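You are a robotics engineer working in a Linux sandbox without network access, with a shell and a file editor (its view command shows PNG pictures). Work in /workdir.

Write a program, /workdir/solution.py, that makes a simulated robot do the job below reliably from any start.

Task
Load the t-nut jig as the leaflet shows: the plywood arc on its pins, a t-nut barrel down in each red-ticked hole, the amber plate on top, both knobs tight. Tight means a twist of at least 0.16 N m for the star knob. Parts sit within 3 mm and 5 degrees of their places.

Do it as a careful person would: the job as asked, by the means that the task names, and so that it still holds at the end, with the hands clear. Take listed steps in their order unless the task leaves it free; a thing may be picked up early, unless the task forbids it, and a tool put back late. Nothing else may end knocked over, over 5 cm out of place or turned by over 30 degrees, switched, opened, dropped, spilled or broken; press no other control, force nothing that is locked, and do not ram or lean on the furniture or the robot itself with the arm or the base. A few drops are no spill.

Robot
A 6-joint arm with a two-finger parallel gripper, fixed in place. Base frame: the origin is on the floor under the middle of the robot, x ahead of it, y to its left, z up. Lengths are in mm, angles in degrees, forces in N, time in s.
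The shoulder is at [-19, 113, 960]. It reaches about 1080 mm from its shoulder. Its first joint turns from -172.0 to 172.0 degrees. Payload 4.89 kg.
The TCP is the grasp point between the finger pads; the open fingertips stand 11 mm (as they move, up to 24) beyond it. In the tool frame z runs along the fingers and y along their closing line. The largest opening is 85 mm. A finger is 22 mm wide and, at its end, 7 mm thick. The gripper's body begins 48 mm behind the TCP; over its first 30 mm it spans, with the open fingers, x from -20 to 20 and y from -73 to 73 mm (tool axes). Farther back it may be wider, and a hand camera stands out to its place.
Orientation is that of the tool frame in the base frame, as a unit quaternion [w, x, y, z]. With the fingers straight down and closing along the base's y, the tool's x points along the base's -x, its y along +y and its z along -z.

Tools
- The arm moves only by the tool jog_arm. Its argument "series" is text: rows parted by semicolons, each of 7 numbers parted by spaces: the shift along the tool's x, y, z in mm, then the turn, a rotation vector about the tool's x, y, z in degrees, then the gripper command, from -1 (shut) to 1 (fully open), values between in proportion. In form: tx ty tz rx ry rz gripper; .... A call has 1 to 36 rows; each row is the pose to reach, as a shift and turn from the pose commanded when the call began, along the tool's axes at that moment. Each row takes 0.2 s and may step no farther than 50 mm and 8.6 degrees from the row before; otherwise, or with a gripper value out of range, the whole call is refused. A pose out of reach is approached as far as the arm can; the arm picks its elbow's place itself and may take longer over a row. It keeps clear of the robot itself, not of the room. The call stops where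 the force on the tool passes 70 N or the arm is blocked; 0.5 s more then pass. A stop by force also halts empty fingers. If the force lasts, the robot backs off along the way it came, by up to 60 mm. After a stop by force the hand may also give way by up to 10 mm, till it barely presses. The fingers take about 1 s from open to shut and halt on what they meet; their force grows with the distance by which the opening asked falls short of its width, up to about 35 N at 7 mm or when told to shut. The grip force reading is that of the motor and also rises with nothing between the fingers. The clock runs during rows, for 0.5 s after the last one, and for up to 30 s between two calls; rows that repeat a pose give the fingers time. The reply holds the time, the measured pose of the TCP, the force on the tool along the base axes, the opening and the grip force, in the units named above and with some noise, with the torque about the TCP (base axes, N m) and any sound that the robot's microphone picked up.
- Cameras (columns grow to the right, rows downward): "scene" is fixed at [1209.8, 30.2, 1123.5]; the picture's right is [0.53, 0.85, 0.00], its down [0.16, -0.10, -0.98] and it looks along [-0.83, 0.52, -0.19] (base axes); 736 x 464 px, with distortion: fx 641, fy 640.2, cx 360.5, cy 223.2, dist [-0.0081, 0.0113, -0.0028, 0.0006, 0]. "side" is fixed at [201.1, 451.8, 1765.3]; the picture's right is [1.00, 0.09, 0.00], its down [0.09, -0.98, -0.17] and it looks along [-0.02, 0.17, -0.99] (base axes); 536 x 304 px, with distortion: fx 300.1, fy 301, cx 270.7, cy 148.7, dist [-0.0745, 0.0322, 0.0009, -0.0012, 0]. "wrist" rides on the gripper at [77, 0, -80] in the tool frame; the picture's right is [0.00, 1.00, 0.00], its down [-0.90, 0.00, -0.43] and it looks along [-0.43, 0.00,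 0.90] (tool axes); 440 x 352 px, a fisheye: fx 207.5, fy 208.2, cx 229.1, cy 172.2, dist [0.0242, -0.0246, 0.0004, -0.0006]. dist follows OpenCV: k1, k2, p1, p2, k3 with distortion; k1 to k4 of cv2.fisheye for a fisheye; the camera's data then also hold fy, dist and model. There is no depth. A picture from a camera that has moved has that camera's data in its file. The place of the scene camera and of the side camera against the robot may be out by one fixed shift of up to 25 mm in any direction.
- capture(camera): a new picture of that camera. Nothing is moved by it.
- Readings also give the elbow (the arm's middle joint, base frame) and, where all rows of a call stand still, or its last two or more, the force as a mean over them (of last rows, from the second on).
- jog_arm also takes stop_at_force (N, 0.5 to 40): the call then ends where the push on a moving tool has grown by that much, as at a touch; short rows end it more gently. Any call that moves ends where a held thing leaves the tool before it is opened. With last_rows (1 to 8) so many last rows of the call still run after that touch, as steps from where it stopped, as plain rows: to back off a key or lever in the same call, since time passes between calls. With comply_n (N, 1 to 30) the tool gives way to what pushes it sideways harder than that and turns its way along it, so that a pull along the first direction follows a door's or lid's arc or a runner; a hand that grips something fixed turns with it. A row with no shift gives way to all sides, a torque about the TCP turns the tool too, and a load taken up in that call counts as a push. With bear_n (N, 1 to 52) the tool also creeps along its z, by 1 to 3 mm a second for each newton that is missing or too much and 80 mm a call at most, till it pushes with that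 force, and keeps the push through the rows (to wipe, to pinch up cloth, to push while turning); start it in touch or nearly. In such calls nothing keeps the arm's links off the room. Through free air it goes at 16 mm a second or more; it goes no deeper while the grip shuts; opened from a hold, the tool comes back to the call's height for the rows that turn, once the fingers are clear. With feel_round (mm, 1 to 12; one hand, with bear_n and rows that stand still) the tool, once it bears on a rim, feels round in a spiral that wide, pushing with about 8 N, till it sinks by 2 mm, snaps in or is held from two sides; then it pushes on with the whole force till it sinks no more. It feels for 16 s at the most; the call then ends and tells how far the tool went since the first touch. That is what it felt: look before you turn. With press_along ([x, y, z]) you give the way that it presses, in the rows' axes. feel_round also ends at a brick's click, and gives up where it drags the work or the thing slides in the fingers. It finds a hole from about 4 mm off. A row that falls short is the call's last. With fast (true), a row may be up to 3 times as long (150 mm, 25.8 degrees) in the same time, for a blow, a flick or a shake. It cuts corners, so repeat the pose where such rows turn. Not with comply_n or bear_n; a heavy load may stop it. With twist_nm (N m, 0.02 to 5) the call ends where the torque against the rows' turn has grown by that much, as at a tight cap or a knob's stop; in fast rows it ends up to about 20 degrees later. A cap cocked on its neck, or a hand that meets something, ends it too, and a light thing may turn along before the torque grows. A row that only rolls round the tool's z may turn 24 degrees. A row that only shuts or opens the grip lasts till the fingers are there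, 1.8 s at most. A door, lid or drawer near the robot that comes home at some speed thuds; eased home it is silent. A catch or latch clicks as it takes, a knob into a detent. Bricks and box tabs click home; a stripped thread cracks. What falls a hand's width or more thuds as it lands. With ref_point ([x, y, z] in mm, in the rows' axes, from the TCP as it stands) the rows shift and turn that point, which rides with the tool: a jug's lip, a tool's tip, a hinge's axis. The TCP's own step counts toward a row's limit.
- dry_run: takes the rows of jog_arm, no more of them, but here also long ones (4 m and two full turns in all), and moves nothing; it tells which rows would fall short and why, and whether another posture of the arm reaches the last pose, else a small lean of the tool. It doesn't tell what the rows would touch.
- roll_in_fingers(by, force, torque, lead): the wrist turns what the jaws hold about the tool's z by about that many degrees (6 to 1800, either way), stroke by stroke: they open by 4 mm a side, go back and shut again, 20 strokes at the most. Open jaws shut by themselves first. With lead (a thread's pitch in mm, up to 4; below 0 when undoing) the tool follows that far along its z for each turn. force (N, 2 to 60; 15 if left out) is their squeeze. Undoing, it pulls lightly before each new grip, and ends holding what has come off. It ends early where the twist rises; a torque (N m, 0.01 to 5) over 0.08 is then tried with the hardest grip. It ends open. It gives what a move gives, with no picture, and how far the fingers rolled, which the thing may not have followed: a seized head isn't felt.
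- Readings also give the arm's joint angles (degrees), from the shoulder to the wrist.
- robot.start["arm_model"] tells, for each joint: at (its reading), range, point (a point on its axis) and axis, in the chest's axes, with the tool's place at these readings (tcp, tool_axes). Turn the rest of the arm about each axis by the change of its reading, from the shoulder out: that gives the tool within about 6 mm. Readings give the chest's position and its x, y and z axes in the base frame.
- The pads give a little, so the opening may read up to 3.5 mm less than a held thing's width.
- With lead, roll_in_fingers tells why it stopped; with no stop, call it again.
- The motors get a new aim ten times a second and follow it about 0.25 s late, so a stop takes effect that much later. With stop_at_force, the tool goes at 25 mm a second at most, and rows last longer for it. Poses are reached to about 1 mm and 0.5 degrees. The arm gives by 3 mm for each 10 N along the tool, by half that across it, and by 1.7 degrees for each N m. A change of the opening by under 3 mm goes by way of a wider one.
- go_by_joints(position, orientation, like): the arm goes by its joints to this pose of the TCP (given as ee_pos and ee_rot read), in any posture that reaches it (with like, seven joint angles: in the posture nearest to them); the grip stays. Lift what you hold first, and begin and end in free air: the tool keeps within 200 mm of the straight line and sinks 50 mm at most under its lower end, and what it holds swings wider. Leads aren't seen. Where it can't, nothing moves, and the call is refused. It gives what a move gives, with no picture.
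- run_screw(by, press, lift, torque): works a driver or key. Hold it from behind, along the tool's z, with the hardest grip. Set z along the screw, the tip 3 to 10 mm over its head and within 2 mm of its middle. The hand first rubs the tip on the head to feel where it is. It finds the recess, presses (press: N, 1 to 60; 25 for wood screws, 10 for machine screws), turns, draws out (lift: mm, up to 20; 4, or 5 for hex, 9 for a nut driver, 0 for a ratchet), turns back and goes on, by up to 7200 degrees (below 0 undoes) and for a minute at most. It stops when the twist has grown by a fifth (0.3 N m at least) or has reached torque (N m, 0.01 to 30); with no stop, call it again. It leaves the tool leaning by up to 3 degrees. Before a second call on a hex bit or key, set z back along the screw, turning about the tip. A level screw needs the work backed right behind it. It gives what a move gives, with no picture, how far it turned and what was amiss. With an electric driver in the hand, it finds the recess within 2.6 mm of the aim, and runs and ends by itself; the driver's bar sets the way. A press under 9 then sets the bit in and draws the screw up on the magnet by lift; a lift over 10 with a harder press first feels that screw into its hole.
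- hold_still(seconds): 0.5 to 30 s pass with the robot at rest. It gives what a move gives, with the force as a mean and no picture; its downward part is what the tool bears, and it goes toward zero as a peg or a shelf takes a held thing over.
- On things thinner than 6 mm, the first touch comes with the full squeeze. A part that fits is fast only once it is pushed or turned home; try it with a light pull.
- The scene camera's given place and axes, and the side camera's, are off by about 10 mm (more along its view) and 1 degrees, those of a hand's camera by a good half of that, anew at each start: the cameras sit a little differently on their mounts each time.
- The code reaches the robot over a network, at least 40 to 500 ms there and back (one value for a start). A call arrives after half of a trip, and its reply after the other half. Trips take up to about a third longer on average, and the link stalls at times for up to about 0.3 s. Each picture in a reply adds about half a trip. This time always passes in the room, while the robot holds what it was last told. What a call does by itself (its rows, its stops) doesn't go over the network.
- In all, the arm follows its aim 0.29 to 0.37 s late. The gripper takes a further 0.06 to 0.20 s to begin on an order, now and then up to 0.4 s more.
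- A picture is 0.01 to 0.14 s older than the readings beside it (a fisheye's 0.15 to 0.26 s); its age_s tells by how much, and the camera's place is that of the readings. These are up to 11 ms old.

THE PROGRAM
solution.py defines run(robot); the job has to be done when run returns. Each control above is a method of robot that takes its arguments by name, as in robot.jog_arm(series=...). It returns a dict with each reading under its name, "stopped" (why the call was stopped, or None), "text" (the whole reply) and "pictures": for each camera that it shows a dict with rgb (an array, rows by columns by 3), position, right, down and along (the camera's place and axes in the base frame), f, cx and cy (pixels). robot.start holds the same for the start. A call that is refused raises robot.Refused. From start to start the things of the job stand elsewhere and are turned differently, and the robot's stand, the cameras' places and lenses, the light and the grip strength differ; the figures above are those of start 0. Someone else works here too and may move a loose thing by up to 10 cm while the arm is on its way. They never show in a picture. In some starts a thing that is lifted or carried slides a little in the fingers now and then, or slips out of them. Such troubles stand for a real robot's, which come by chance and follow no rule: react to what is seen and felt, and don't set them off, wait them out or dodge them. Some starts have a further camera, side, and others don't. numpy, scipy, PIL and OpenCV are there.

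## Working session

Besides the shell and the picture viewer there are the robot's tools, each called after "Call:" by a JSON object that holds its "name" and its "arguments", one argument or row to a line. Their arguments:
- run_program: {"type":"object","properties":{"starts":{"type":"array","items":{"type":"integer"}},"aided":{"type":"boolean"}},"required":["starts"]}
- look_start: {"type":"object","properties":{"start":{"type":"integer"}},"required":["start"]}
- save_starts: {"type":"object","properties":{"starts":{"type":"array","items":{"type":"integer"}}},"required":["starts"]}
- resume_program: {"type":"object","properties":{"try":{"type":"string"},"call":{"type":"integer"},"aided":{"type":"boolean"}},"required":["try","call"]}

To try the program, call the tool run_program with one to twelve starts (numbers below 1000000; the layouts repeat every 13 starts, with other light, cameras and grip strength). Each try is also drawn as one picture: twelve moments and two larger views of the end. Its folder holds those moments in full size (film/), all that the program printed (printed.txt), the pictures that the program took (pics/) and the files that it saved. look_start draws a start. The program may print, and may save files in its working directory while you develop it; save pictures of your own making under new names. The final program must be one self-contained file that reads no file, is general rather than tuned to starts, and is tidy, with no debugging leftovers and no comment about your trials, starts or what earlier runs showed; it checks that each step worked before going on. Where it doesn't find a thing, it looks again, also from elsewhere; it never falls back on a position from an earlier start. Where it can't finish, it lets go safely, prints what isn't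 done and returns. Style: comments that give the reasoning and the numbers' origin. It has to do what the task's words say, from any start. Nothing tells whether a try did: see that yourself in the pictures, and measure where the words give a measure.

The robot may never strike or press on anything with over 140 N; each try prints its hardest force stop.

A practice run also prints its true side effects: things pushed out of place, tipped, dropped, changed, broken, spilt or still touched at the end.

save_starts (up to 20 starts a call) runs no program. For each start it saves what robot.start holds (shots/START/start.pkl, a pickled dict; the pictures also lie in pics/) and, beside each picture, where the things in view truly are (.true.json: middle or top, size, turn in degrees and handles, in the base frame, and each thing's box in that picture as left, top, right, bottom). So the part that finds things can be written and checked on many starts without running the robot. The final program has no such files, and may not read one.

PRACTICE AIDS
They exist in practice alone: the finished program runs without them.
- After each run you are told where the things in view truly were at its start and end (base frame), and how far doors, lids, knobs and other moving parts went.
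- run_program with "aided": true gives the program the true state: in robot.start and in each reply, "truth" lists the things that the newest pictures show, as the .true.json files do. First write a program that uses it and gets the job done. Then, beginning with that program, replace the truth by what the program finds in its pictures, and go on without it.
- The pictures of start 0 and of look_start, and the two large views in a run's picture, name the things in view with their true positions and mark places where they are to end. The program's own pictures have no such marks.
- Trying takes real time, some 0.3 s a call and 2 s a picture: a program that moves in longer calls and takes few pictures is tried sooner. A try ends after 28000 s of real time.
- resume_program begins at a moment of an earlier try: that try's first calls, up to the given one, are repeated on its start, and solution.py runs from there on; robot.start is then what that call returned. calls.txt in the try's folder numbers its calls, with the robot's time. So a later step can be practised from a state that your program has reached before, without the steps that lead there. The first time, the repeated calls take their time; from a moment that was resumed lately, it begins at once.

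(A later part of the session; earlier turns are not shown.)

```bash
cd /workdir && ls && wc -l parts/* dev/* && cat dev/build.sh && cat parts/00_head* parts/05_parts* parts/10_arm*
```

```text
__pycache__
dev
parts
pics
runs
shots
solution.py
start0
v
    70 parts/00_head.py
    43 parts/05_parts.py
   147 parts/10_arm.py
   209 parts/20_view.py
   129 parts/30_jig.py
   231 parts/40_fit.py
   139 parts/50_survey.py
   186 parts/55_things.py
   107 parts/60_space.py
   116 parts/70_scout.py
   237 parts/80_hand.py
    83 parts/90_job.py
    18 dev/base.py
     4 dev/build.sh
     3 dev/c0.pkl
    19 dev/drop.py
    34 dev/f1.py
    23 dev/f2.py
    19 dev/g.py
    15 dev/g1.py
    11 dev/g2.py
    12 dev/g3.py
    12 dev/g4.py
    20 dev/held.py
    34 dev/lay.py
    22 dev/logger.py
    15 dev/mont.py
    37 dev/motion0.py
    41 dev/motion1.py
    31 dev/p1.py
    15 dev/r.py
    12 dev/s1.py
    12 dev/s2.py
    15 dev/s3.py
    15 dev/s4.py
    18 dev/s5.py
    12 dev/show.py
    40 dev/t1.py
    19 dev/t2.py
    24 dev/t3.py
    13 dev/testlib.py
    77 dev/trace.py
    54 dev/vis0.py
  2393 total
#!/bin/sh
cd /workdir
if [ "$1" = final ]; then cat parts/*.py > solution.py; else cat parts/*.py dev/trace.py "$@" > solution.py; fi
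python3 -m py_compile solution.py && wc -l solution.py
import contextlib
import itertools

import cv2
import numpy as np
from scipy import ndimage
from scipy.optimize import least_squares, minimize
from scipy.spatial.transform import Rotation

UP = np.array([0.0, 0.0, 1.0])


class Trouble(Exception):
    """A step did not go as planned; the caller looks again or gives up."""


def turn(axis, degrees):
    return Rotation.from_euler(axis, degrees, degrees=True).as_matrix()


def rotvec(matrix):
    return Rotation.from_matrix(matrix).as_rotvec(degrees=True)


def from_rotvec(vector):
    return Rotation.from_rotvec(vector, degrees=True).as_matrix()


def wrap(degrees, period=360.0):
    return (degrees + period / 2) % period - period / 2


def heading(vector):
    return float(np.degrees(np.arctan2(vector[1], vector[0])))


def unit(degrees):
    """The level unit vector with this heading."""
    return np.array([np.cos(np.radians(degrees)), np.sin(np.radians(degrees)), 0.0])


def at_height(point, z):
    return np.array([point[0], point[1], z], float)


def apart(a, b):
    """Level distance between two points."""
    return float(np.hypot(a[0] - b[0], a[1] - b[1]))


def hand_pose(yaw, lean=0.0):
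    """Fingers down with the camera on the side that yaw points to; a positive lean lifts the camera."""
    x = unit(yaw)
    return np.column_stack([x, np.cross(-UP, x), -UP]) @ turn('y', lean)


def finger_reach(opening):
    """How far the fingertips stand beyond the TCP: the fingers swing on 57.5 mm links (11 mm open, 24 mm shut)."""
    return np.sqrt(57.5 ** 2 - (opening / 2 - 5.7) ** 2) - 33.3


def hand_boxes(opening):
    """The gripper as boxes in the tool frame (x, y and z ranges), sized on its outline in the hand camera's picture."""
    tip, half = finger_reach(opening), opening / 2
    finger = [((-11, 11), (half, half + 7.5), (tip - 38, tip)),             # pad
              ((-11, 11), (half, half + 16), (tip - 45, tip - 17)),         # its back
              ((-14, 14), (half - 1, half + 32), (tip - 60, tip - 42)),     # links
              ((-20, 20), (half - 1, max(half + 32, 64)), (-100, tip - 58))]
    mirrored = [(x, (-y[1], -y[0]), z) for x, y, z in finger]
    return finger + mirrored + [((-32, 32), (-42, 42), (-130, -62))]


# ------------------------------------------------------------------------------------------------ the kit
# Sizes in mm, triangulated from hand-camera pictures of the parts. The jig's frame has its origin on the bench under
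# the middle of the base, x along the base and y toward the studs' side.

BENCH_GUESS = 740.0                     # only aims the first look; the height is then measured
HIGH = BENCH_GUESS + 340                # the leaflets, 265 tall, are the tallest things on the bench
CAMERA = np.array([77.0, 0.0, -80.0])   # the hand camera in the tool frame, as far as aiming it needs
HAND_REAR = [((60, 96), (-20, 20), (-112, -64)),       # the camera,
             ((30, 80), (-14, 14), (-135, -95)),       # its stalk
             ((-47, 47), (-47, 47), (-290, -130))]     # and the wrist, as boxes in the tool frame
WRIST_BEHIND = 242.0                    # from the TCP to where the last two joints' axes cross
LEANS = (-40.0, 66.0)                   # beyond these, the camera or the wrist would meet the bench
HOVER = 30.0                            # this far above a grasp, the fingertips clear any loose part
BASE_SIZE, BASE_TOP = (276.0, 116.0), 18.0
SCREW_RADIUS = 4.75
SCREWS = np.array([[x, y, BASE_TOP] for x in (-128.0, 128.0) for y in (-48.0, 48.0)])
PINS = np.array([[x, -16.85, BASE_TOP + 12.5] for x in (-76.95, 76.95)])        # their domed tops
STUDS = np.array([[x, 12.0, BASE_TOP + 42.0] for x in (-116.0, 116.0)])         # their tops

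# The arc's frame lies in its underside, where the jig's origin falls once it sits on its pins.
ARC_THICK, ARC_CENTRE = 15.0, np.array([0.0, -119.1, 0.0])
ARC_RADII, ARC_HALF_ANGLE, HOLE_RADIUS = (108.0, 166.5), 45.0, 4.4
HOLE_ANGLES = np.repeat([-22.5, 0.0, 22.5], 4)
HOLE_RADII = np.tile(119.1 + 12.67 * np.arange(4), 3)
NUT_HOLES = np.array([ARC_CENTRE + r * unit(90 - a) + ARC_THICK * UP for a, r in zip(HOLE_ANGLES, HOLE_RADII)])
ARC_HOLES = np.vstack([NUT_HOLES, [at_height(pin, ARC_THICK) for pin in PINS]])

PLATE_SIZE, PLATE_THICK = (266.0, 58.0), 10.0
BOARD_SIZE, BOARD_TOP = (96.0, 136.0), 18.0
KNOB_RADIUS, KNOB_HEIGHT, HUB_RADIUS = 17.5, 26.0, 8.0     # the head is the upper half
THREAD = 7.0                            # how far a knob runs down its stud

# A nut's frame lies in the end of its barrel, with z toward the flange.
NUT_HEIGHT, FLANGE_RADIUS, FLANGE_THICK, BARREL_RADIUS, BORE_RADIUS = 15.3, 11.0, 1.5, 4.0, 3.3

# How far a fit may move a part, in mm and degrees along its own axes.
FREE = (20, 20, 20, 20, 20, 20)         # one that may be anywhere
FLAT = (20, 20, 0.2, 0.1, 0.1, 20)      # one that lies flat
LYING = (3, 3, 0.2, 0.1, 0.1, 3)        # one that was measured before
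HELD = (3, 3, 2, 3, 6, 20)              # one in the fingers
SEATED = (4, 4, 3, 1, 3, 20)            # one on the jig


# ------------------------------------------------------------------------------------------------ the arm

class Arm:
    """Moves the tool to poses in the base frame.

    Rows count from the commanded pose, and the tool scatters round that by about 0.5 mm. So the commanded pose is
    kept here, rather than taken from each reading, which would add the scatter up."""

    def __init__(self, robot):
        self.robot = robot
        start = robot.start
        self.model = {key: np.array(value, float) for key, value in start['arm_model'].items()}
        self.chest, self.chest_axes = np.array(start['chest position']), np.array(start['chest axes']).T
        self.read(start)
        self.aim, self.aim_axes = self.tcp, self.axes
        self.opening = min(self.width, 85.0)

    @property
    def tool(self):
        return Pose(self.tcp, self.axes)

    def read(self, reply):
        w, x, y, z = reply['ee_rot']
        self.tcp, self.axes = np.array(reply['ee_pos'], float), Rotation.from_quat([x, y, z, w]).as_matrix()
        self.joints = np.array(reply['joint angles'], float)
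        self.width = reply['gripper_width']
        self.force = np.array(reply.get('mean force', reply['contact_force']), float)
        self.reply = reply
        return reply

    def chain(self, joints):
        """TCP, tool axes, and each joint's point and axis at these joint angles."""
        model, axes, shift = self.model, self.chest_axes, self.chest
        points, directions = [], []
        for point, axis, change in zip(model['point'], model['axis'], joints - model['at']):
            points.append(axes @ point + shift)
            directions.append(axes @ axis)
            step = cv2.Rodrigues(axis * np.radians(change))[0]
            axes, shift = axes @ step, shift + axes @ (point - step @ point)
        return axes @ model['tcp'] + shift, axes @ model['tool_axes'].T, np.array(points), np.array(directions)

    def solve(self, tcp, axes, joints):
        """Joint angles for a pose, in the posture of the given ones; None when out of reach."""
        joints = joints.copy()
        for _ in range(25):
            now, now_axes, points, directions = self.chain(joints)
            # An error of 1 rad weighs like 300 mm.
            error = np.r_[tcp - now, 300 * cv2.Rodrigues(axes @ now_axes.T)[0].ravel()]
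            if np.linalg.norm(error) < 1.0:
                return joints
            jacobian = np.hstack([np.cross(directions, now - points), 300 * directions]).T
            step = np.degrees(jacobian.T @ np.linalg.solve(jacobian @ jacobian.T + 25 * np.eye(6), error))
            joints += step * min(1.0, 20 / np.abs(step).max())
        return None

    def allowed(self, joints, spare=4.0):
        low, high = self.model['range'].T
        return joints is not None and bool(np.all(((joints > low + spare) & (joints < high - spare)) | (low == high)))

    def posture(self, tool, bend=12.0):
        """Joint angles for a tool pose, or None. An elbow bent by less than `bend` degrees is too near the reach's end."""
        seed = self.joints.copy()
        seed[0] += wrap(heading(tool.origin) - heading(self.tcp))
        seed[3] = max(seed[3], 40.0)
        joints = self.solve(tool.origin, tool.axes, seed)
        if joints is None or joints[3] < bend:
            return None
        joints[6] = wrap(joints[6])
        return joints if self.allowed(joints, 5.0) else None

    def path(self, tcp, axes, step=45.0, since=None):
        """Poses on the straight way to a pose, and the joint angles at its end; None if the joints allow no way.

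        The tool's lean and its roll change evenly. The roll goes the long way round if the wrist's stop bars the short."""
        start, start_axes, joints = since or (self.aim, self.aim_axes, self.joints)
        leans, yaws = [], []
        for frame in (start_axes, axes):
            pivot = np.cross(-UP, frame[:, 2])
            lean = pivot / max(np.linalg.norm(pivot), 1e-9) * np.degrees(np.arccos(np.clip(-frame[2, 2], -1, 1)))
            leans.append(lean)
            yaws.append(heading(from_rotvec(-lean) @ frame[:, 0]))
        short = wrap(yaws[1] - yaws[0])
        for roll in (short, short - np.copysign(360, short)):
            angle = np.hypot(roll, np.linalg.norm(leans[1] - leans[0]))
            count = int(max(1, np.ceil(np.linalg.norm(tcp - start) / step), np.ceil(angle / 7.5)))
            poses = [(start + k * (tcp - start),
                      from_rotvec(leans[0] + k * (leans[1] - leans[0])) @ hand_pose(yaws[0] + k * roll))
                     for k in np.arange(1, count + 1) / count]
            angles = joints
            for pose in poses[:-1][2::3] + poses[-1:]:
                angles = self.solve(*pose, angles)
                if not self.allowed(angles):
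                    break
            else:
                return poses, angles
        return None

    def jog(self, poses, **options):
        grip = np.clip(self.opening / 42.5 - 1, -1, 1)
        rows = [np.r_[self.aim_axes.T @ (tcp - self.aim), rotvec(self.aim_axes.T @ axes), grip] for tcp, axes in poses]
        series = '; '.join(' '.join('%.3f' % value for value in row) for row in rows)
        return self.read(self.robot.jog_arm(series=series, **options))

    def move(self, tcp, axes=None, step=45.0, opening=None, **options):
        """Goes straight to a pose, `step` mm a row. Returns True if a touch that was asked for ended the move."""
        way = self.path(np.array(tcp, float), self.aim_axes if axes is None else axes, step)
        if way is None:
            raise Trouble('a pose is out of reach')
        if opening is not None:
            self.opening = opening
        poses = way[0]
        # 22 rows turn by 165 degrees at most, so that a call's rotation vectors never wrap.
        batch = 22 if np.linalg.norm(rotvec(self.aim_axes.T @ poses[0][1])) > 4.5 else 36
        for first in range(0, len(poses), batch):
            rows = poses[first:first + batch]
            stopped = self.jog(rows, **options)['stopped']
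            self.aim, self.aim_axes = rows[-1]
            if not stopped and self.astray():
                self.rest()     # the arm may only be late
            failed = stopped or self.astray()
            if failed or 'comply_n' in options:
                self.aim, self.aim_axes = self.tcp, self.axes
            if stopped and 'as was asked' in stopped:
                return True
            if failed:
                raise Trouble(stopped.split(': ', 1)[-1].split(';')[0] if stopped else 'the arm fell short of its aim')
        return False

    def astray(self):
        return np.linalg.norm(self.tcp - self.aim) > 8 or np.linalg.norm(rotvec(self.axes.T @ self.aim_axes)) > 3

    def ease(self, tcp, step=2.0, comply_n=20, **options):
        """A short, exact shift. A yielding call counts from where the tool is and follows its rows to about 0.2 mm,
        as long as it has no turn to make."""
        self.aim, self.aim_axes = self.tcp, self.axes
        return self.move(tcp, self.axes, step, comply_n=comply_n, **options)

    def grip(self, opening):
        """Sets the opening (0: shut, with full force) and returns the width that the fingers came to."""
        self.opening = opening
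        self.jog([(self.aim, self.aim_axes)] * 2)
        return self.width

    def rest(self, seconds=0.5):
        return self.read(self.robot.hold_still(seconds=seconds))
```

```bash
cd /workdir && cat parts/20_view* parts/30_jig*
```

```text
# ------------------------------------------------------------------------------------------------ pictures

class Pose:
    """A frame: its origin and axes in the robot's base frame."""

    def __init__(self, origin, axes=None):
        self.origin = np.array(origin, float)
        self.axes = np.eye(3) if axes is None else axes

    @property
    def yaw(self):
        return heading(self.axes[:, 0])

    def __call__(self, points):
        return np.asarray(points, float) @ self.axes.T + self.origin

    def local(self, points):
        return (np.asarray(points, float) - self.origin) @ self.axes

    def times(self, other):
        return Pose(self(other.origin), self.axes @ other.axes)

    def inverse(self):
        return Pose(-self.origin @ self.axes, self.axes.T)

    def nudged(self, change):
        """Shifted by change[:3] (mm) and turned by change[3:] (degrees), along its own axes."""
        return Pose(self(change[:3]), self.axes @ from_rotvec(change[3:]))


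def level(origin, yaw):
    return Pose(origin, turn('z', yaw))


class View:
    """A picture with its camera. Colours are read as logarithms, so that light and colour cast only add to them."""

    def __init__(self, picture, mount=np.zeros(6)):
        u, _, vt = np.linalg.svd(np.column_stack([picture['right'], picture['down'], picture['along']]))
        self.given = Pose(picture['position'], u @ vt)
        self.camera = self.given.nudged(mount)
        self.focal = np.array([picture['f'], picture.get('fy', picture['f'])])
        self.centre = np.array([picture['cx'], picture['cy']])
        self.dist = np.r_[picture.get('dist', []), np.zeros(5)]
        self.fisheye = picture.get('model') == 'fisheye'
        self.rgb = np.asarray(picture['rgb'])[..., :3].astype(np.float32)
        rows, columns = np.indices(self.rgb.shape[:2])
        self.usable = np.ones(self.rgb.shape[:2], np.float32)
        self.crests = None
        if self.fisheye:    # its image circle ends about 1.08 focal lengths from the middle
            self.usable[np.hypot(columns - self.centre[0], rows - self.centre[1]) > 1.03 * self.focal[0]] = 0

    def project(self, points):
        q, k = self.camera.local(points), self.dist
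        if self.fisheye:
            r = np.hypot(q[..., 0], q[..., 1]) + 1e-9
            angle = np.minimum(np.arctan2(r, q[..., 2]), 1.5)
            a = angle ** 2
            bent = angle * (1 + a * (k[0] + a * (k[1] + a * (k[2] + a * k[3]))))
            return q[..., :2] * (bent / r)[..., None] * self.focal + self.centre
        depth = np.maximum(q[..., 2], 1.0)
        x, y = np.clip(q[..., 0] / depth, -1.5, 1.5), np.clip(q[..., 1] / depth, -1.5, 1.5)
        a = x * x + y * y
        gain = 1 + a * (k[0] + a * (k[1] + a * k[4]))
        return np.stack([x * gain + 2 * k[2] * x * y + k[3] * (a + 2 * x * x),
                         y * gain + 2 * k[3] * x * y + k[2] * (a + 2 * y * y)], -1) * self.focal + self.centre

    def sample(self, points):
        """The colours at which these points appear, and whether they are in sight."""
        pixels = self.project(points)
        return np.log(pick(self.rgb, pixels) + 8), pick(self.usable, pixels) > 0.99

    def edges(self, pixels):
        """The sharp edges at these pixels: (cos, sin) of twice the direction across them, about 1 long on a clear edge.

        Edges are thinned to their crests, so that a faint one counts nearly like a strong one, and a soft shadow not."""
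        if self.crests is None:
            fine = np.log(np.maximum(cv2.resize(self.rgb, None, fx=2, fy=2, interpolation=cv2.INTER_CUBIC), 0) + 8)
            dy, dx = np.gradient(cv2.GaussianBlur(fine, None, 1.3), 0.5, axis=(0, 1))
            cos, sin = (dx * dx - dy * dy).mean(axis=2), 2 * (dx * dy).mean(axis=2)
            steep, angle = np.hypot(cos, sin) ** 0.5, np.arctan2(sin, cos)
            here = np.moveaxis(np.indices(steep.shape, np.float32)[::-1], 0, -1)
            across = np.stack([np.cos(angle / 2), np.sin(angle / 2)], -1)
            beside = {k: pick(steep, here + k * across) for k in (-4, -1, 1, 4)}
            rise = np.maximum(steep - (beside[-4] + beside[4]) / 2 - 0.005, 0)          # grain makes up to 0.005 a pixel
            crest = (steep >= beside[-1]) & (steep > beside[1]) & (cv2.resize(self.usable, None, fx=2, fy=2) > 0.99)
            weight = crest * rise / (rise + 0.012)
            field = np.stack([weight * np.cos(angle), weight * np.sin(angle)], -1)
            self.crests = cv2.GaussianBlur(field, None, 1.8) * 4.5      # the blur lowers a line to 1 / 4.5
        return pick(self.crests, 2 * pixels + 0.5)

    def hide(self, points, margin=1):
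        """Marks the outline of a convex body as out of sight. The fisheye bends its edges, hence their middles."""
        points = np.vstack([points, [(a + b) / 2 for a, b in itertools.combinations(points, 2)]])
        outline = cv2.convexHull(np.round(self.project(points)).astype(np.int32))
        cv2.fillPoly(self.usable, [outline], 0)
        cv2.polylines(self.usable, [outline], True, 0, 2 * margin + 1)


def pick(image, pixels):
    """The image's values at an array of pixel places, zero outside it."""
    flat = pixels.reshape(-1, 2).astype(np.float32)
    padded = np.vstack([flat, np.zeros((512 - len(flat) % 512, 2), np.float32)]).reshape(-1, 512, 2)
    values = cv2.remap(image, padded, None, cv2.INTER_LINEAR)
    return values.reshape((-1,) + image.shape[2:])[:len(flat)].reshape(pixels.shape[:-1] + image.shape[2:])


def warmth(colour):
    return colour[..., 0] - colour[..., 2]


def redness(colour):
    return colour[..., 0] - colour[..., 1]


def greenness(colour):
    return colour[..., 1] - (colour[..., 0] + colour[..., 2]) / 2


def ramp(value, low, high):
    return np.clip((value - low) / (high - low), 0, 1)


class Grid:
    """A raster in the x-y plane of a frame; rows run along y."""

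    def __init__(self, frame, xs, ys, cell):
        self.frame, self.cell, self.low = frame, cell, np.array([xs[0], ys[0]], float)
        self.x, self.y = np.meshgrid(np.arange(xs[0], xs[1] + cell / 2, cell), np.arange(ys[0], ys[1] + cell / 2, cell))

    def points(self, z=0.0):
        return self.frame(np.stack([self.x, self.y, np.full(self.x.shape, z)], -1))

    def place(self, row, column, z=0.0):
        return self.frame([*(self.low + self.cell * np.array([column, row])), z])

    def cells(self, points):
        """Column and row of these points."""
        return (self.frame.local(points)[..., :2] - self.low) / self.cell

    def mask(self, outline, grow=0.0):
        mask = np.zeros(self.x.shape, np.uint8)
        corners = [np.round(self.cells(outline) * 16).astype(np.int32)]
        cv2.fillPoly(mask, corners, 1, shift=4)
        if grow > 0:
            cv2.polylines(mask, corners, True, 1, int(round(2 * grow / self.cell)), shift=4)
        return mask > 0

    def match(self, image, outline, period, rim=10.0, step=4.0):
        """Where a shape stands out most from the rim round it: the contrast and the shape's pose."""
        reach = self.cell * np.ceil((np.linalg.norm(outline[:, :2], axis=1).max() + rim) / self.cell)
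        stencil = Grid(Pose([0, 0, 0]), (-reach, reach), (-reach, reach), self.cell)
        best = (-np.inf, None)
        for yaw in np.arange(0, period, step):
            turned = level([0, 0, 0], yaw)(outline)
            inside = stencil.mask(turned)
            around = stencil.mask(turned, rim) & ~inside
            kernel = (inside / inside.sum() - around / around.sum()).astype(np.float32)
            contrast = cv2.filter2D(image.astype(np.float32), -1, kernel, borderType=cv2.BORDER_REPLICATE)
            row, column = np.unravel_index(contrast.argmax(), contrast.shape)
            if contrast[row, column] > best[0]:
                best = (float(contrast[row, column]), level(self.place(row, column), self.frame.yaw + yaw))
        return best


def rectangle(size):
    return np.array([[-1, -1, 0], [1, -1, 0], [1, 1, 0], [-1, 1, 0]]) * np.r_[size, 0] / 2


def circle(radius, count=24, z=0.0):
    return np.array([radius * unit(angle) + z * UP for angle in np.arange(count) * 360 / count])


def arc_outline(count=25):
    angles = np.linspace(-ARC_HALF_ANGLE, ARC_HALF_ANGLE, count)
    return np.array([ARC_CENTRE + r * unit(90 - side * a) for r, side in zip(ARC_RADII, (1, -1)) for a in angles])


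def corners(box):
    return np.array(list(itertools.product(*box)), float)


def spot(view, pose, radius, measure, reach):
    """The middle of a round spot that lies in a frame's x-y plane near its origin, and how far it stands out.

    The spot is where `measure` is high. Its own shading must not pull the middle aside, so the measure is cut off
    at about half of the spot's contrast before the centroid is taken. Returns (None, 0) when out of sight."""
    span = reach + radius + 4
    grid = Grid(pose, (-span, span), (-span, span), 0.4)
    colour, seen = view.sample(grid.points())
    value = measure(colour)
    offsets = np.arange(-int((radius + 3.6) / grid.cell), int((radius + 3.6) / grid.cell) + 1) * grid.cell
    r = np.hypot(*np.meshgrid(offsets, offsets))
    disc, ring = r < radius - 0.5, (r > radius + 1.2) & (r < radius + 3.6)
    contrast = cv2.filter2D(value, -1, (disc / disc.sum() - ring / ring.sum()).astype(np.float32))
    whole = cv2.filter2D((~seen).astype(np.float32), -1, (r < radius + 2.5).astype(np.float32)) < 0.5
    contrast[~whole | (np.hypot(grid.x, grid.y) > reach)] = 0
    best = np.unravel_index(contrast.argmax(), contrast.shape)
    if contrast[best] <= 0:
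        return None, 0.0
    x, y = grid.x[best], grid.y[best]
    for _ in range(3):
        r = np.hypot(grid.x - x, grid.y - y)
        ground = np.median(value[seen & (r > radius + 1.2) & (r < radius + 3.6)])
        weight = ramp(value - ground, 0.2 * contrast[best], 0.6 * contrast[best]) * ramp(radius + 2.2 - r, 0, 1) + 1e-9
        x, y = (weight * grid.x).sum() / weight.sum(), (weight * grid.y).sum() / weight.sum()
    return pose([x, y, 0]), float(contrast[best])


# ------------------------------------------------------------------------------------------------ finding the jig

def spot_base(view, around, reach, cell):
    """The best match for the jig's base in a picture: the largest step in redness on the bench is its red-brown top."""
    grid = Grid(Pose(at_height(around, BENCH_GUESS + BASE_TOP)), (-reach, reach), (-reach, reach), cell)
    colour, seen = view.sample(grid.points())
    if not seen.any():
        return 0.0, None
    red = redness(colour) - np.median(redness(colour)[seen])
    return grid.match(np.clip(red * seen, -0.3, 0.6), rectangle(BASE_SIZE), 180, rim=20, step=cell)


def find_screws(view, jig, reach):
    """The base's grey screw heads in a picture, as (place on the jig, pixel) pairs."""
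    found = []
    for screw in SCREWS:
        middle, contrast = spot(view, Pose(jig(screw), jig.axes), SCREW_RADIUS, lambda colour: -redness(colour), reach)
        if contrast > 0.12:
            found.append((screw, view.project(middle)))
    return found


def fit_mount(views, sightings, jig, mount):
    """The camera's true seat on the hand and the jig's pose that explain all sightings, and their errors in pixels."""
    def errors(values):
        pose = level(values[:3], values[3])
        rows = []
        for view, found in zip(views, sightings):
            view.camera = view.given.nudged(values[4:])
            rows += [view.project(pose(screw)) - pixel for screw, pixel in found]
        return np.array(rows)

    def misfit(values):
        # A sighting is good to 0.2 px. The mount is known to 8 mm and 0.7 degrees, the bench's height to about 15 mm.
        prior = np.r_[values[4:7] / 8, values[7:] / 0.7, (values[2] - BENCH_GUESS) / 15]
        return np.r_[errors(values).ravel() / 0.2, prior]

    values = least_squares(misfit, np.r_[jig.origin, jig.yaw, mount], loss='soft_l1', f_scale=1.5).x
    return level(values[:3], values[3]), values[4:], np.linalg.norm(errors(values), axis=1)


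def face_studs(views, jig):
    """The base's outline and screws are the same after a half turn; the steel of its pins and studs tells which way."""
    steel = np.vstack([PINS - 4 * UP, STUDS - 10 * UP, STUDS - 25 * UP])
    poses = [jig, level(jig.origin, jig.yaw + 180)]
    reds = []
    for pose in poses:
        samples = [view.sample(pose(steel)) for view in views]
        reds.append(np.mean(np.concatenate([redness(colour)[seen] for colour, seen in samples])))
    return poses[int(np.argmin(reds))]


class Eye:
    """The hand camera."""

    def __init__(self, arm):
        self.arm, self.mount, self.calibrated = arm, np.zeros(6), False

    def look(self):
        self.arm.rest()         # a picture is up to 0.26 s older than its readings
        view = View(self.arm.robot.capture(camera='wrist')['pictures']['wrist'], self.mount)
        view.tool = Pose(self.arm.tcp, self.arm.axes)
        for box in hand_boxes(min(self.arm.width, 85.0)):
            view.hide(view.tool(corners(box)), 2 if self.calibrated else 14)
        return view

    def look_from(self, place, axes):
        """A picture with the camera at this place, or as much nearer to the robot as the arm's reach asks."""
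        inward = -unit(heading(place))
        for retreat in range(0, 300, 20):
            tcp = place - axes @ CAMERA + retreat * inward
            if self.arm.path(tcp, axes) is not None:
                break
        self.arm.move(tcp, axes)
        return self.look()

    def find_jig(self):
        """The jig's pose. The start's pictures say where to look first; after that the hand sweeps round the robot."""
        arm, pictures = self.arm, self.arm.robot.start['pictures']
        guesses = (spot_base(View(pictures[name]), arm.chest, 1100, 6)[1] for name in ('side', 'scene') if name in pictures)
        ahead = heading(arm.tcp)
        sweep = (800 * unit(ahead + swing) for swing in (0, 35, -35, 70, -70, 105, -105, 140, -140))
        for place in itertools.chain((guess.origin for guess in guesses if guess is not None), sweep):
            try:
                self.swing_to(heading(place))
                contrast, pose = spot_base(self.look(), 750 * unit(heading(place)), 450, 5)
                if contrast > 0.2:
                    return self.calibrate(level(pose.origin - BASE_TOP * UP, pose.yaw))
            except Trouble as trouble:
                print('The jig is not there:', trouble)
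        raise Trouble('the jig was not found')

    def swing_to(self, bearing):
        """Takes the hand round the robot, high over everything on the bench, to look outward at this bearing."""
        arm = self.arm
        arm.move(at_height(arm.aim, HIGH), opening=85.0)
        now = heading(arm.aim)
        for between in np.linspace(now, bearing, int(abs(bearing - now) / 30) + 2)[1:]:
            arm.move(at_height(640 * unit(between), HIGH), hand_pose(between + 180))

    def calibrate(self, jig):
        """Measures the jig's pose and the camera's seat from the base's four screws.

        Opposite yaws show the seat's sideways error, leans its error in height, and different heights its tilt."""
        if jig.axes[:, 1] @ jig.origin < 0:
            jig = level(jig.origin, jig.yaw + 180)
        stands = [((0, -130, 380), -90, 0), ((0, -60, 290), -90, 0), ((0, -40, 230), -90, 25), ((0, -170, 200), -90, -25),
                  ((-70, -20, 200), 180, 0), ((90, -20, 200), 180, 20), ((70, -20, 200), 0, 0), ((-90, -20, 200), 0, 20)]
        views, sightings, mount = [], [], np.zeros(6)
        for place, yaw, lean in stands:
            views.append(self.look_from(jig(place), hand_pose(jig.yaw + yaw, lean)))
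            views[-1].camera = views[-1].given.nudged(mount)
            if len(views) == 1:
                # Only the real base, at the bench's height, keeps its place and size when seen from elsewhere.
                contrast, pose = spot_base(views[0], jig.origin, 220, 2.5)
                if contrast < 0.2 or apart(pose.origin, jig.origin) > 50:
                    raise Trouble('what looked like the base does not keep its place')
                jig = level(at_height(pose.origin, jig.origin[2]), jig.yaw + wrap(pose.yaw - jig.yaw, 180))
            sightings.append(find_screws(views[-1], jig, 9 if len(views) < 3 else 15))
            if sum(map(len, sightings)) < 2 * len(views):
                raise Trouble('the base shows no screws')
            jig, mount, errors = fit_mount(views, sightings, jig, mount)
        jig, mount, errors = fit_mount(views, [find_screws(view, jig, 2) for view in views], jig, mount)
        if len(errors) < 14 or np.median(errors) > 0.6:
            raise Trouble('the screws do not fit the base')
        self.mount, self.calibrated = mount, True
        return face_studs(views, jig)
```

```bash
cd /workdir && cat parts/40_fit* parts/50_survey*
```

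```text
# ------------------------------------------------------------------------------------------------ measuring a part
# A sighting says: the part's point p lies level with the seen place q along the direction m. An edge gives one
# sighting, a hole two. The part's pose is then the one that fits all sightings from all pictures.

def directions(vectors):
    return vectors / np.linalg.norm(vectors, axis=-1, keepdims=True)


def adjust(pose, expected, slack, sightings):
    """The pose that fits the sightings, and their errors in mm. `slack` is how far (mm and degrees, along the part's
    own axes) it may be from the expected pose."""
    points, places, normals, is_edge = (np.concatenate(column) for column in zip(*sightings))

    def errors(values):
        # Blur moves every edge the same little way inward or outward; the last value takes that up.
        return ((expected.nudged(values[:6])(points) - places) * normals).sum(axis=1) + values[6] * is_edge

    def misfit(values):
        scaled = errors(values) / 0.3
        return np.r_[np.sign(scaled) * np.sqrt(np.log1p(scaled ** 2)), values / np.r_[slack, 0.3]]

    change = expected.inverse().times(pose)
    values = least_squares(misfit, np.r_[change.origin, rotvec(change.axes), 0.0]).x
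    return expected.nudged(values[:6]), errors(values)


def sight_edges(view, pose, points, normals, step_of, reach):
    """Sightings of the strongest edge within reach of each of these points; `step_of` rates a change of colour."""
    places, outward = pose(points), normals @ pose.axes.T
    offsets = np.arange(-reach - 1.2, reach + 1.3, 0.2)
    colour, seen = view.sample(places[:, None] + offsets[:, None] * outward[:, None])
    slope = ndimage.gaussian_filter1d(colour, 3.0, axis=1, order=1) / 0.2
    best = step_of(slope)[:, 6:-6].argmax(axis=1) + 6
    found = places + offsets[best, None] * outward
    across = directions(np.cross(np.cross(pose.axes[:, 2], outward), found - view.camera.origin))
    across *= np.sign((across * outward).sum(axis=1))[:, None]
    # Grain alone makes slopes of up to 0.015 a mm. A best place at the end of the search is no edge either.
    good = (step_of(slope)[np.arange(len(best)), best] > 0.025) & (best > 6) & (best < len(offsets) - 7)
    visible = seen.all(axis=1)
    good &= visible
    return (points[good], found[good], across[good], np.ones(good.sum())), int(visible.sum())


def silhouette(view, pose, outline, normals, low, high):
    """The outline of a prism as a camera sees it: the farther edge of sides that face it, else the nearer."""
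    camera = pose.local(view.camera.origin)
    facing = ((camera - outline) * normals).sum(axis=1) > 0
    return outline + np.where(facing == (camera[2] > low), low, high)[:, None] * UP, normals


def trace(views, pose, contour, step_of, slack, reaches):
    """Fits a part's contour to the edges in the pictures. Returns its pose and the share of the contour that fits."""
    expected, share = pose, 0.0
    for reach in reaches:
        results = [sight_edges(view, pose, *contour(view, pose), step_of, reach) for view in views]
        visible = sum(count for _, count in results)
        if sum(len(sightings[0]) for sightings, _ in results) < 10:
            return pose, 0.0
        pose, errors = adjust(pose, expected, slack, [sightings for sightings, _ in results])
        share = (np.abs(errors) < 0.6).sum() / visible
    return pose, share


def arc_contour(view, pose):
    points = arc_outline(40)
    ends = [np.linspace(points[k - 1], points[k], 12)[1:-1] for k in (0, 40)]
    points = np.vstack([ends[0], points[:40], ends[1], points[40:]])
    return points + ARC_THICK * UP, directions(np.cross(UP, np.roll(points, -1, axis=0) - np.roll(points, 1, axis=0))) * -1


def fit_arc(views, pose, slack, reaches):
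    """The arc's pose from its holes, and the share of the holes in sight that fit it.

    From farther off than half their spacing, holes get mixed up; there the light top's outline leads the way.
    The holes are sought in the red channel, where the ticks beside them hardly show."""
    expected, share = pose, 0.0
    if reaches[0] > 6:
        pose = trace(views, pose, arc_contour, lambda slope: -slope.mean(axis=-1), slack, reaches)[0]
    for reach in (4.0, 2.0):
        sightings, visible = [], 0
        for view, hole in itertools.product(views, ARC_HOLES):
            middle, contrast = spot(view, Pose(pose(hole), pose.axes), HOLE_RADIUS, lambda colour: -colour[..., 0], reach)
            visible += middle is not None
            if contrast > 0.2:
                ray = directions(middle - view.camera.origin)
                across = directions(np.cross(ray, pose.axes[:, 0]))
                sightings.append((np.array([hole] * 2), np.array([middle] * 2), np.array([across, np.cross(ray, across)]), np.zeros(2)))
        if len(sightings) < 6:
            return pose, 0.0
        pose, errors = adjust(pose, expected, slack, sightings)
        share = (np.hypot(errors[::2], errors[1::2]) < 0.7).sum() / visible
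    return pose, share


def ticked_holes(views, arc):
    """The holes with a red line on either side. The lines run along the arc, out to 18 mm from the hole."""
    ticked = []
    for hole, angle in zip(NUT_HOLES, HOLE_ANGLES):
        line = hole + np.outer([-15, -12, -9, 9, 12, 15], unit(-angle))
        steps = []
        for view in views:
            (on, seen), (outer, _), (inner, _) = (view.sample(arc(line + side * unit(90 - angle))) for side in (0, 4.5, -4.5))
            steps += list((redness(on) - np.minimum(redness(outer), redness(inner)))[seen])
        if steps and np.median(steps) > 0.15:
            ticked.append(hole)
    return ticked


def plate_contour(view, pose):
    (length, width), points, normals = PLATE_SIZE, [], []
    for side in (-1, 1):
        points += [(x, side * width / 2, 0) for x in np.linspace(-length / 2 + 5, length / 2 - 5, 33)]
        points += [(side * length / 2, y, 0) for y in np.linspace(-width / 2 + 4, width / 2 - 4, 14)]
        normals += [(0, side, 0)] * 33 + [(side, 0, 0)] * 14
    return silhouette(view, pose, np.array(points, float), np.array(normals, float), 0.0, PLATE_THICK - 1.0)


def fit_plate(views, pose, slack, reaches):
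    """Whatever lies under the amber plate looks warmer through it."""
    return trace(views, pose, plate_contour, lambda slope: -warmth(slope), slack, reaches)


def knob_contour(view, pose):
    angles = np.radians(np.arange(0, 360, 7.5))
    radial = np.stack([np.cos(angles), np.sin(angles), 0 * angles], 1)
    radii, lobes = 15.6 + 1.6 * np.cos(6 * angles), 6 * 1.6 * np.sin(6 * angles)
    normals = directions(radial * radii[:, None] + np.cross(UP, radial) * lobes[:, None])
    return silhouette(view, pose, radial * radii[:, None], normals, KNOB_HEIGHT - 12.5, KNOB_HEIGHT - 1.5)


def fit_knob(views, pose, slack, reaches):
    """The black head has a sheen, but is poorer in blue than the bench, and poorer in red than the jig. Which of the
    two lies behind it, and its lobes' turn, are found by trial."""
    fits = [trace(views, pose.nudged([0, 0, 0, 0, 0, yaw]), knob_contour, lambda slope: slope[..., channel], slack, reaches)
            for channel in (0, 2) for yaw in (0, 20, 40)]
    return max(fits, key=lambda fit: fit[1])


def any_step(slope):
    return np.linalg.norm(slope, axis=-1) / np.sqrt(3)


def flange_contour(view, pose):
    radial = circle(1.0, 36)
    rim, normals = silhouette(view, pose, FLANGE_RADIUS * radial, radial, NUT_HEIGHT - FLANGE_THICK, NUT_HEIGHT)
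    return np.vstack([rim, circle(BORE_RADIUS, 18, NUT_HEIGHT)]), np.vstack([normals, -circle(1.0, 18)])


def fit_flange(views, pose, slack, reaches):
    """A nut that shows its flange's face. Steel mirrors the room, so its edges may step either way."""
    return trace(views, pose, flange_contour, any_step, slack, reaches)


def stem_edges(camera, radius, length, head_radius):
    """What a camera at this place (in the part's frame) sees of a stem: points 2 mm apart, and their tangents."""
    ring = circle(1.0, int(3 * radius))
    end = ring[ring @ camera > 0] if camera[2] > length else ring
    side = directions(np.cross(UP, camera))
    flanks = [k * radius * side + z * UP for k in (-1, 1) for z in np.arange(1.0, length - 3, 2.0)]
    points, tangents = np.vstack([flanks, radius * end]), np.vstack([np.tile(UP, (len(flanks), 1)), np.cross(UP, end)])
    crossing = points + (length - points[:, 2:]) / (camera[2] - points[:, 2:]) * (camera - points)
    visible = (camera[2] < length) | (np.hypot(crossing[:, 0], crossing[:, 1]) > head_radius)
    return points[visible], tangents[visible]


def on_edges(view, pose, shifts, points, tangents):
    """For each shift of a part, the length in mm of these 2 mm pieces of its contour that lies on edges in a picture."""
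    lengths = 2.0 * np.linalg.norm(np.cross(tangents, directions(pose.local(view.camera.origin))), axis=1)
    dx, dy = directions(view.project(pose(points + 0.1 * tangents)) - view.project(pose(points))).T
    edges = view.edges(view.project(pose(points) + shifts[:, None]))
    return (edges[..., 0] * (dy * dy - dx * dx) - edges[..., 1] * 2 * dx * dy) @ lengths


def nut_scores(views, pose, shifts):
    """For each shift of a nut at this pose, how many mm of its contour a picture shows on average."""
    ring, bore, total = circle(1.0, 34), circle(1.0, 12), 0.0
    for view in views:
        camera = pose.local(view.camera.origin)
        rim = on_edges(view, pose, shifts, FLANGE_RADIUS * ring + (NUT_HEIGHT - FLANGE_THICK / 2) * UP, np.cross(UP, ring))
        # Seen from its side, both halves of the flange's rim fall on one line, which must not count twice.
        total += rim * (0.5 + 0.5 * ramp(abs(directions(camera - NUT_HEIGHT * UP)[2]), 0.05, 0.3))
        total += on_edges(view, pose, shifts, *stem_edges(camera, BARREL_RADIUS, NUT_HEIGHT, FLANGE_RADIUS))
        if camera[2] > NUT_HEIGHT:
            total += on_edges(view, pose, shifts, BORE_RADIUS * bore + NUT_HEIGHT * UP, np.cross(UP, bore))
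    return total / len(views)


def knob_scores(views, pose, shifts):
    """The same for a knob, with its lobes turned as fits best."""
    heads, hub = np.zeros((6, len(shifts))), 0.0
    for view in views:
        hub += on_edges(view, pose, shifts, *stem_edges(pose.local(view.camera.origin), HUB_RADIUS, KNOB_HEIGHT / 2, 16.0))
        for k in range(6):
            turned = pose.nudged([0, 0, 0, 0, 0, 10 * k])
            points, normals = knob_contour(view, turned)
            heads[k] += on_edges(view, turned, shifts, points, np.cross(UP, normals))
    return (heads.max(axis=0) + hub) / len(views)


def resting(shape, place, tilt, bearing):
    """A round part with its middle over `place` and its lowest point level with it, its stem tilted to this bearing."""
    axes = turn('z', bearing) @ turn('y', -tilt)
    return Pose(place - at_height(axes[:, 2] * shape[:, 2].max() / 2, (shape @ axes[2]).min()), axes)


def fit_resting(views, shape, tilts, scores, place, uneven):
    """The pose of a round part within 10 mm of a place, and its score.

    On level ground it rests at one of its tilts. On uneven ground, it may lie higher, in a hole, or lean on something."""
    offsets, lifts = (np.arange(-9, 9.1, 1.5), np.arange(-7.5, 10.1, 2.5)) if uneven else (np.arange(-10, 10.1, 1.25), [0.0])
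    shifts = np.array([(x, y, z) for x in offsets for y in offsets for z in lifts if np.hypot(x, y) <= 10])
    trials = []
    for tilt in tilts:
        for bearing in range(0, 360, 15) if tilt % 180 else [0]:
            found = scores(views, resting(shape, place, tilt, bearing), shifts)
            x, y, z = shifts[found.argmax()]
            trials.append((found.max(), np.array([x, y, bearing / 8, z, tilt / 8])))    # 8 degrees weigh like a mm
    fits = []
    for _, start in sorted(trials, key=lambda trial: -trial[0])[:5]:
        def pose_of(free):
            x, y, bearing, z, tilt = np.r_[free, start[len(free):]]
            return resting(shape, place + [x, y, z], 8 * tilt, 8 * bearing)

        count = 5 if uneven else 3
        simplex = start[:count] + 0.7 * np.vstack([np.zeros(count), np.eye(count)])
        best = minimize(lambda free: -scores(views, pose_of(free), np.zeros((1, 3)))[0], start[:count], method='Nelder-Mead',
                        options={'initial_simplex': simplex, 'xatol': 0.05, 'fatol': 0.05, 'maxfev': 200})
        fits.append((pose_of(best.x), -best.fun))
    return max(fits, key=lambda fit: fit[1])


# ------------------------------------------------------------------------------------------------ surveying the bench

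def disc(radius):
    """A round stencil; the radius is in cells."""
    size = 2 * int(round(radius)) + 1
    return cv2.getStructuringElement(cv2.MORPH_ELLIPSE, (size, size))


def grown(mask, radius):
    return cv2.dilate(mask.astype(np.uint8), disc(radius)) > 0


def opened(mask, radius):
    return cv2.morphologyEx(mask.astype(np.uint8), cv2.MORPH_OPEN, disc(radius)) > 0


class Survey:
    """The bench as seen from above, blended from several pictures, and the places where parts seem to lie.

    Colours count from the blue bench's own. In warmth, steel, the knobs and the leaflets lie about 0.25 above it,
    and wood and amber 0.45 or more."""

    def __init__(self, views, jig):
        self.views, self.jig = views, jig
        self.grid = grid = Grid(jig, (-420, 600), (-330, 300), 1.5)
        mosaic = self.blend(10.0)
        self.seen = mosaic.any(axis=-1)
        middle = (np.abs(grid.x) < 330) & (grid.y > -250) & (grid.y < 100) & self.seen
        self.bench_warmth = np.percentile(warmth(mosaic)[middle], 35)
        plain = greenness(mosaic) < np.median(greenness(mosaic)[middle]) + 0.1
        self.bare = opened(self.seen & plain & (self.warm(mosaic) < 0.15), 3)
        self.bench_colour = np.median(mosaic[middle & self.bare], axis=0)
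        wide = opened(self.bare, 10)
        self.on_bench = (grid.x > grid.x[wide].min() - 10) & (grid.y > grid.y[wide].min() - 10)   # with its wooden edge

    def warm(self, colour):
        return warmth(colour) - self.bench_warmth

    def blend(self, z, measure=None):
        """The pictures' colours at this height, or what `measure` makes of each; near, steep pictures count most."""
        points, total, weights = self.grid.points(z), 0.0, 1e-12
        for view in self.views:
            colour, seen = view.sample(points)
            ray = view.camera.origin - points
            weight = (seen * (300 * ray[..., 2] / (ray ** 2).sum(axis=-1)) ** 4).astype(np.float32)[..., None]
            total += weight * (colour if measure is None else measure(view, points, colour, seen)[..., None])
            weights += weight
        return total / weights

    def shape(self, measure, heights, outline, period, taken=()):
        """The best match for a slab at any of these heights, outside the outlines that are taken: its pose on the bench."""
        allowed = self.on_bench.copy()
        for other in taken:
            allowed &= ~self.grid.mask(other, 3)
        coarse = Grid(self.jig, self.grid.x[0, [0, -1]], self.grid.y[[0, -1], 0], 2 * self.grid.cell)
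        middle = (outline.min(axis=0) + outline.max(axis=0)) / 2
        images = (cv2.GaussianBlur((measure(self.blend(z)) * allowed).astype(np.float32), None, 1.0) for z in heights)
        matches = (coarse.match(image[::2, ::2], outline - middle, period, rim=8, step=3) for image in images)
        pose = max(matches, key=lambda match: match[0])[1]
        return Pose(pose(-middle), pose.axes)

    def arc(self, heights):
        """The arc is the one part that is both warm and much lighter than the bench."""
        def measure(colour):
            return ramp(self.warm(colour), 0.2, 0.4) * ramp((colour - self.bench_colour).mean(axis=-1), 0.05, 0.25)

        return self.shape(measure, heights, arc_outline(), 360)

    def plate(self, heights, woods, taken):
        """The plate is warm on the bench. Over the base or the arc, whose outlines are given, it is the yellower."""
        over_wood = np.any([self.grid.mask(outline, 3) for outline in woods], axis=0)

        def measure(colour):
            yellowness = (colour - self.bench_colour) @ [0, 1, -1]
            return np.where(over_wood, ramp(yellowness, 0.38, 0.48), ramp(self.warm(colour), 0.12, 0.35))

        return self.shape(measure, heights, rectangle(PLATE_SIZE), 180, taken)

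    def board(self, taken):
        """The wooden board beside the jig."""
        return self.shape(lambda colour: ramp(self.warm(colour), 0.12, 0.35), [10], rectangle(BOARD_SIZE), 180, taken)

    def ground(self, tops):
        """The height of what a small part would lie on, cell by cell; `tops` are the outlines of the slabs' tops."""
        return np.max([self.grid.mask(top) * (top[:, 2].mean() - self.jig.origin[2]) for top in tops], axis=0)

    def peaks(self, image, least, spacing):
        image, found = image.copy(), []
        while image.max() > least and len(found) < 12:
            row, column = np.unravel_index(image.argmax(), image.shape)
            found.append((self.grid.place(row, column), float(image[row, column])))
            image[np.hypot(self.grid.x - self.grid.x[row, column], self.grid.y - self.grid.y[row, column]) < spacing] = 0
        return found

    def density(self, image, radius):
        stencil = disc(radius / self.grid.cell).astype(np.float32)
        return cv2.filter2D(image.astype(np.float32), -1, stencil / stencil.sum())

    def knobs(self, allowed, ground):
        """Dark discs, warmer than a shadow on the bench but less warm than wood."""
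        colour = self.blend(ground + KNOB_HEIGHT - 6)
        warm = self.warm(colour)
        dark = ramp(self.bench_colour[2] - colour[..., 2], 0.3, 0.55) * ramp(warm, 0.06, 0.14) * ramp(warm, 0.6, 0.45)
        return self.peaks(self.density(dark * allowed, 13), 0.55, 30)

    def nuts(self, allowed, ground):
        """On the bench, spots full of fine edges: a tipped nut mirrors the bench and shows by little else. A nut
        gives 0.23 or more, a slab's rim about 0.2. On a slab, spots that are far less warm than the rest of it."""
        cell, radius = self.grid.cell, FLANGE_RADIUS + 1.5

        def edginess(view, points, colour, seen):
            usable = allowed & (ground == 0) & seen & ~grown(self.warm(colour) > 0.42, 3 / cell)
            edges = np.linalg.norm(view.edges(view.project(points)), axis=-1) * usable
            return self.density(edges, radius) / np.sqrt(np.maximum(self.density(usable, radius), 0.5))

        on_bench = self.peaks(cv2.GaussianBlur(self.blend(10.0, edginess), None, 2.0), 0.12, 21)
        warm, cool = self.warm(self.blend(ground + 10)), np.zeros(ground.shape)
        for height in np.unique(ground[ground > 0]):
            slab = (ground == height) & ~grown(ground == 0, 4 / cell) & allowed
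            if slab.any():
                cool[slab] = ramp(warm[slab] / np.median(warm[slab]), 0.8, 0.5)
        clear = sum(score > 0.22 for _, score in on_bench)
        return on_bench[:clear] + self.peaks(self.density(cool, radius), 0.15, 21)[:3] + on_bench[clear:]

    def other_heights(self, taken):
        """How high the things that are no part of the job may stand, cell by cell.

        A leaflet leans back by 30 degrees, so it rises by 1.8 mm for each mm behind its foot. The same slope, from a
        20 mm edge on all sides, covers a board with what stands on it."""
        grid, cell = self.grid, self.grid.cell
        strange = ~self.bare & self.on_bench & self.seen
        for outline in taken:
            strange &= ~grid.mask(outline, 10)
        other = grown(opened(strange, 23 / cell), 9 / cell) & strange       # what is wider than a knob, corners and all
        heights = other * (20 + 1.8 * cell * ndimage.distance_transform_edt(other))
        behind = np.maximum.accumulate(opened(other & (grid.y > 90), 15 / cell), axis=0)
        return np.minimum(np.maximum(heights, behind * (10 + 1.8 * cell * np.cumsum(behind, axis=0))), HIGH - BENCH_GUESS - 70)
```

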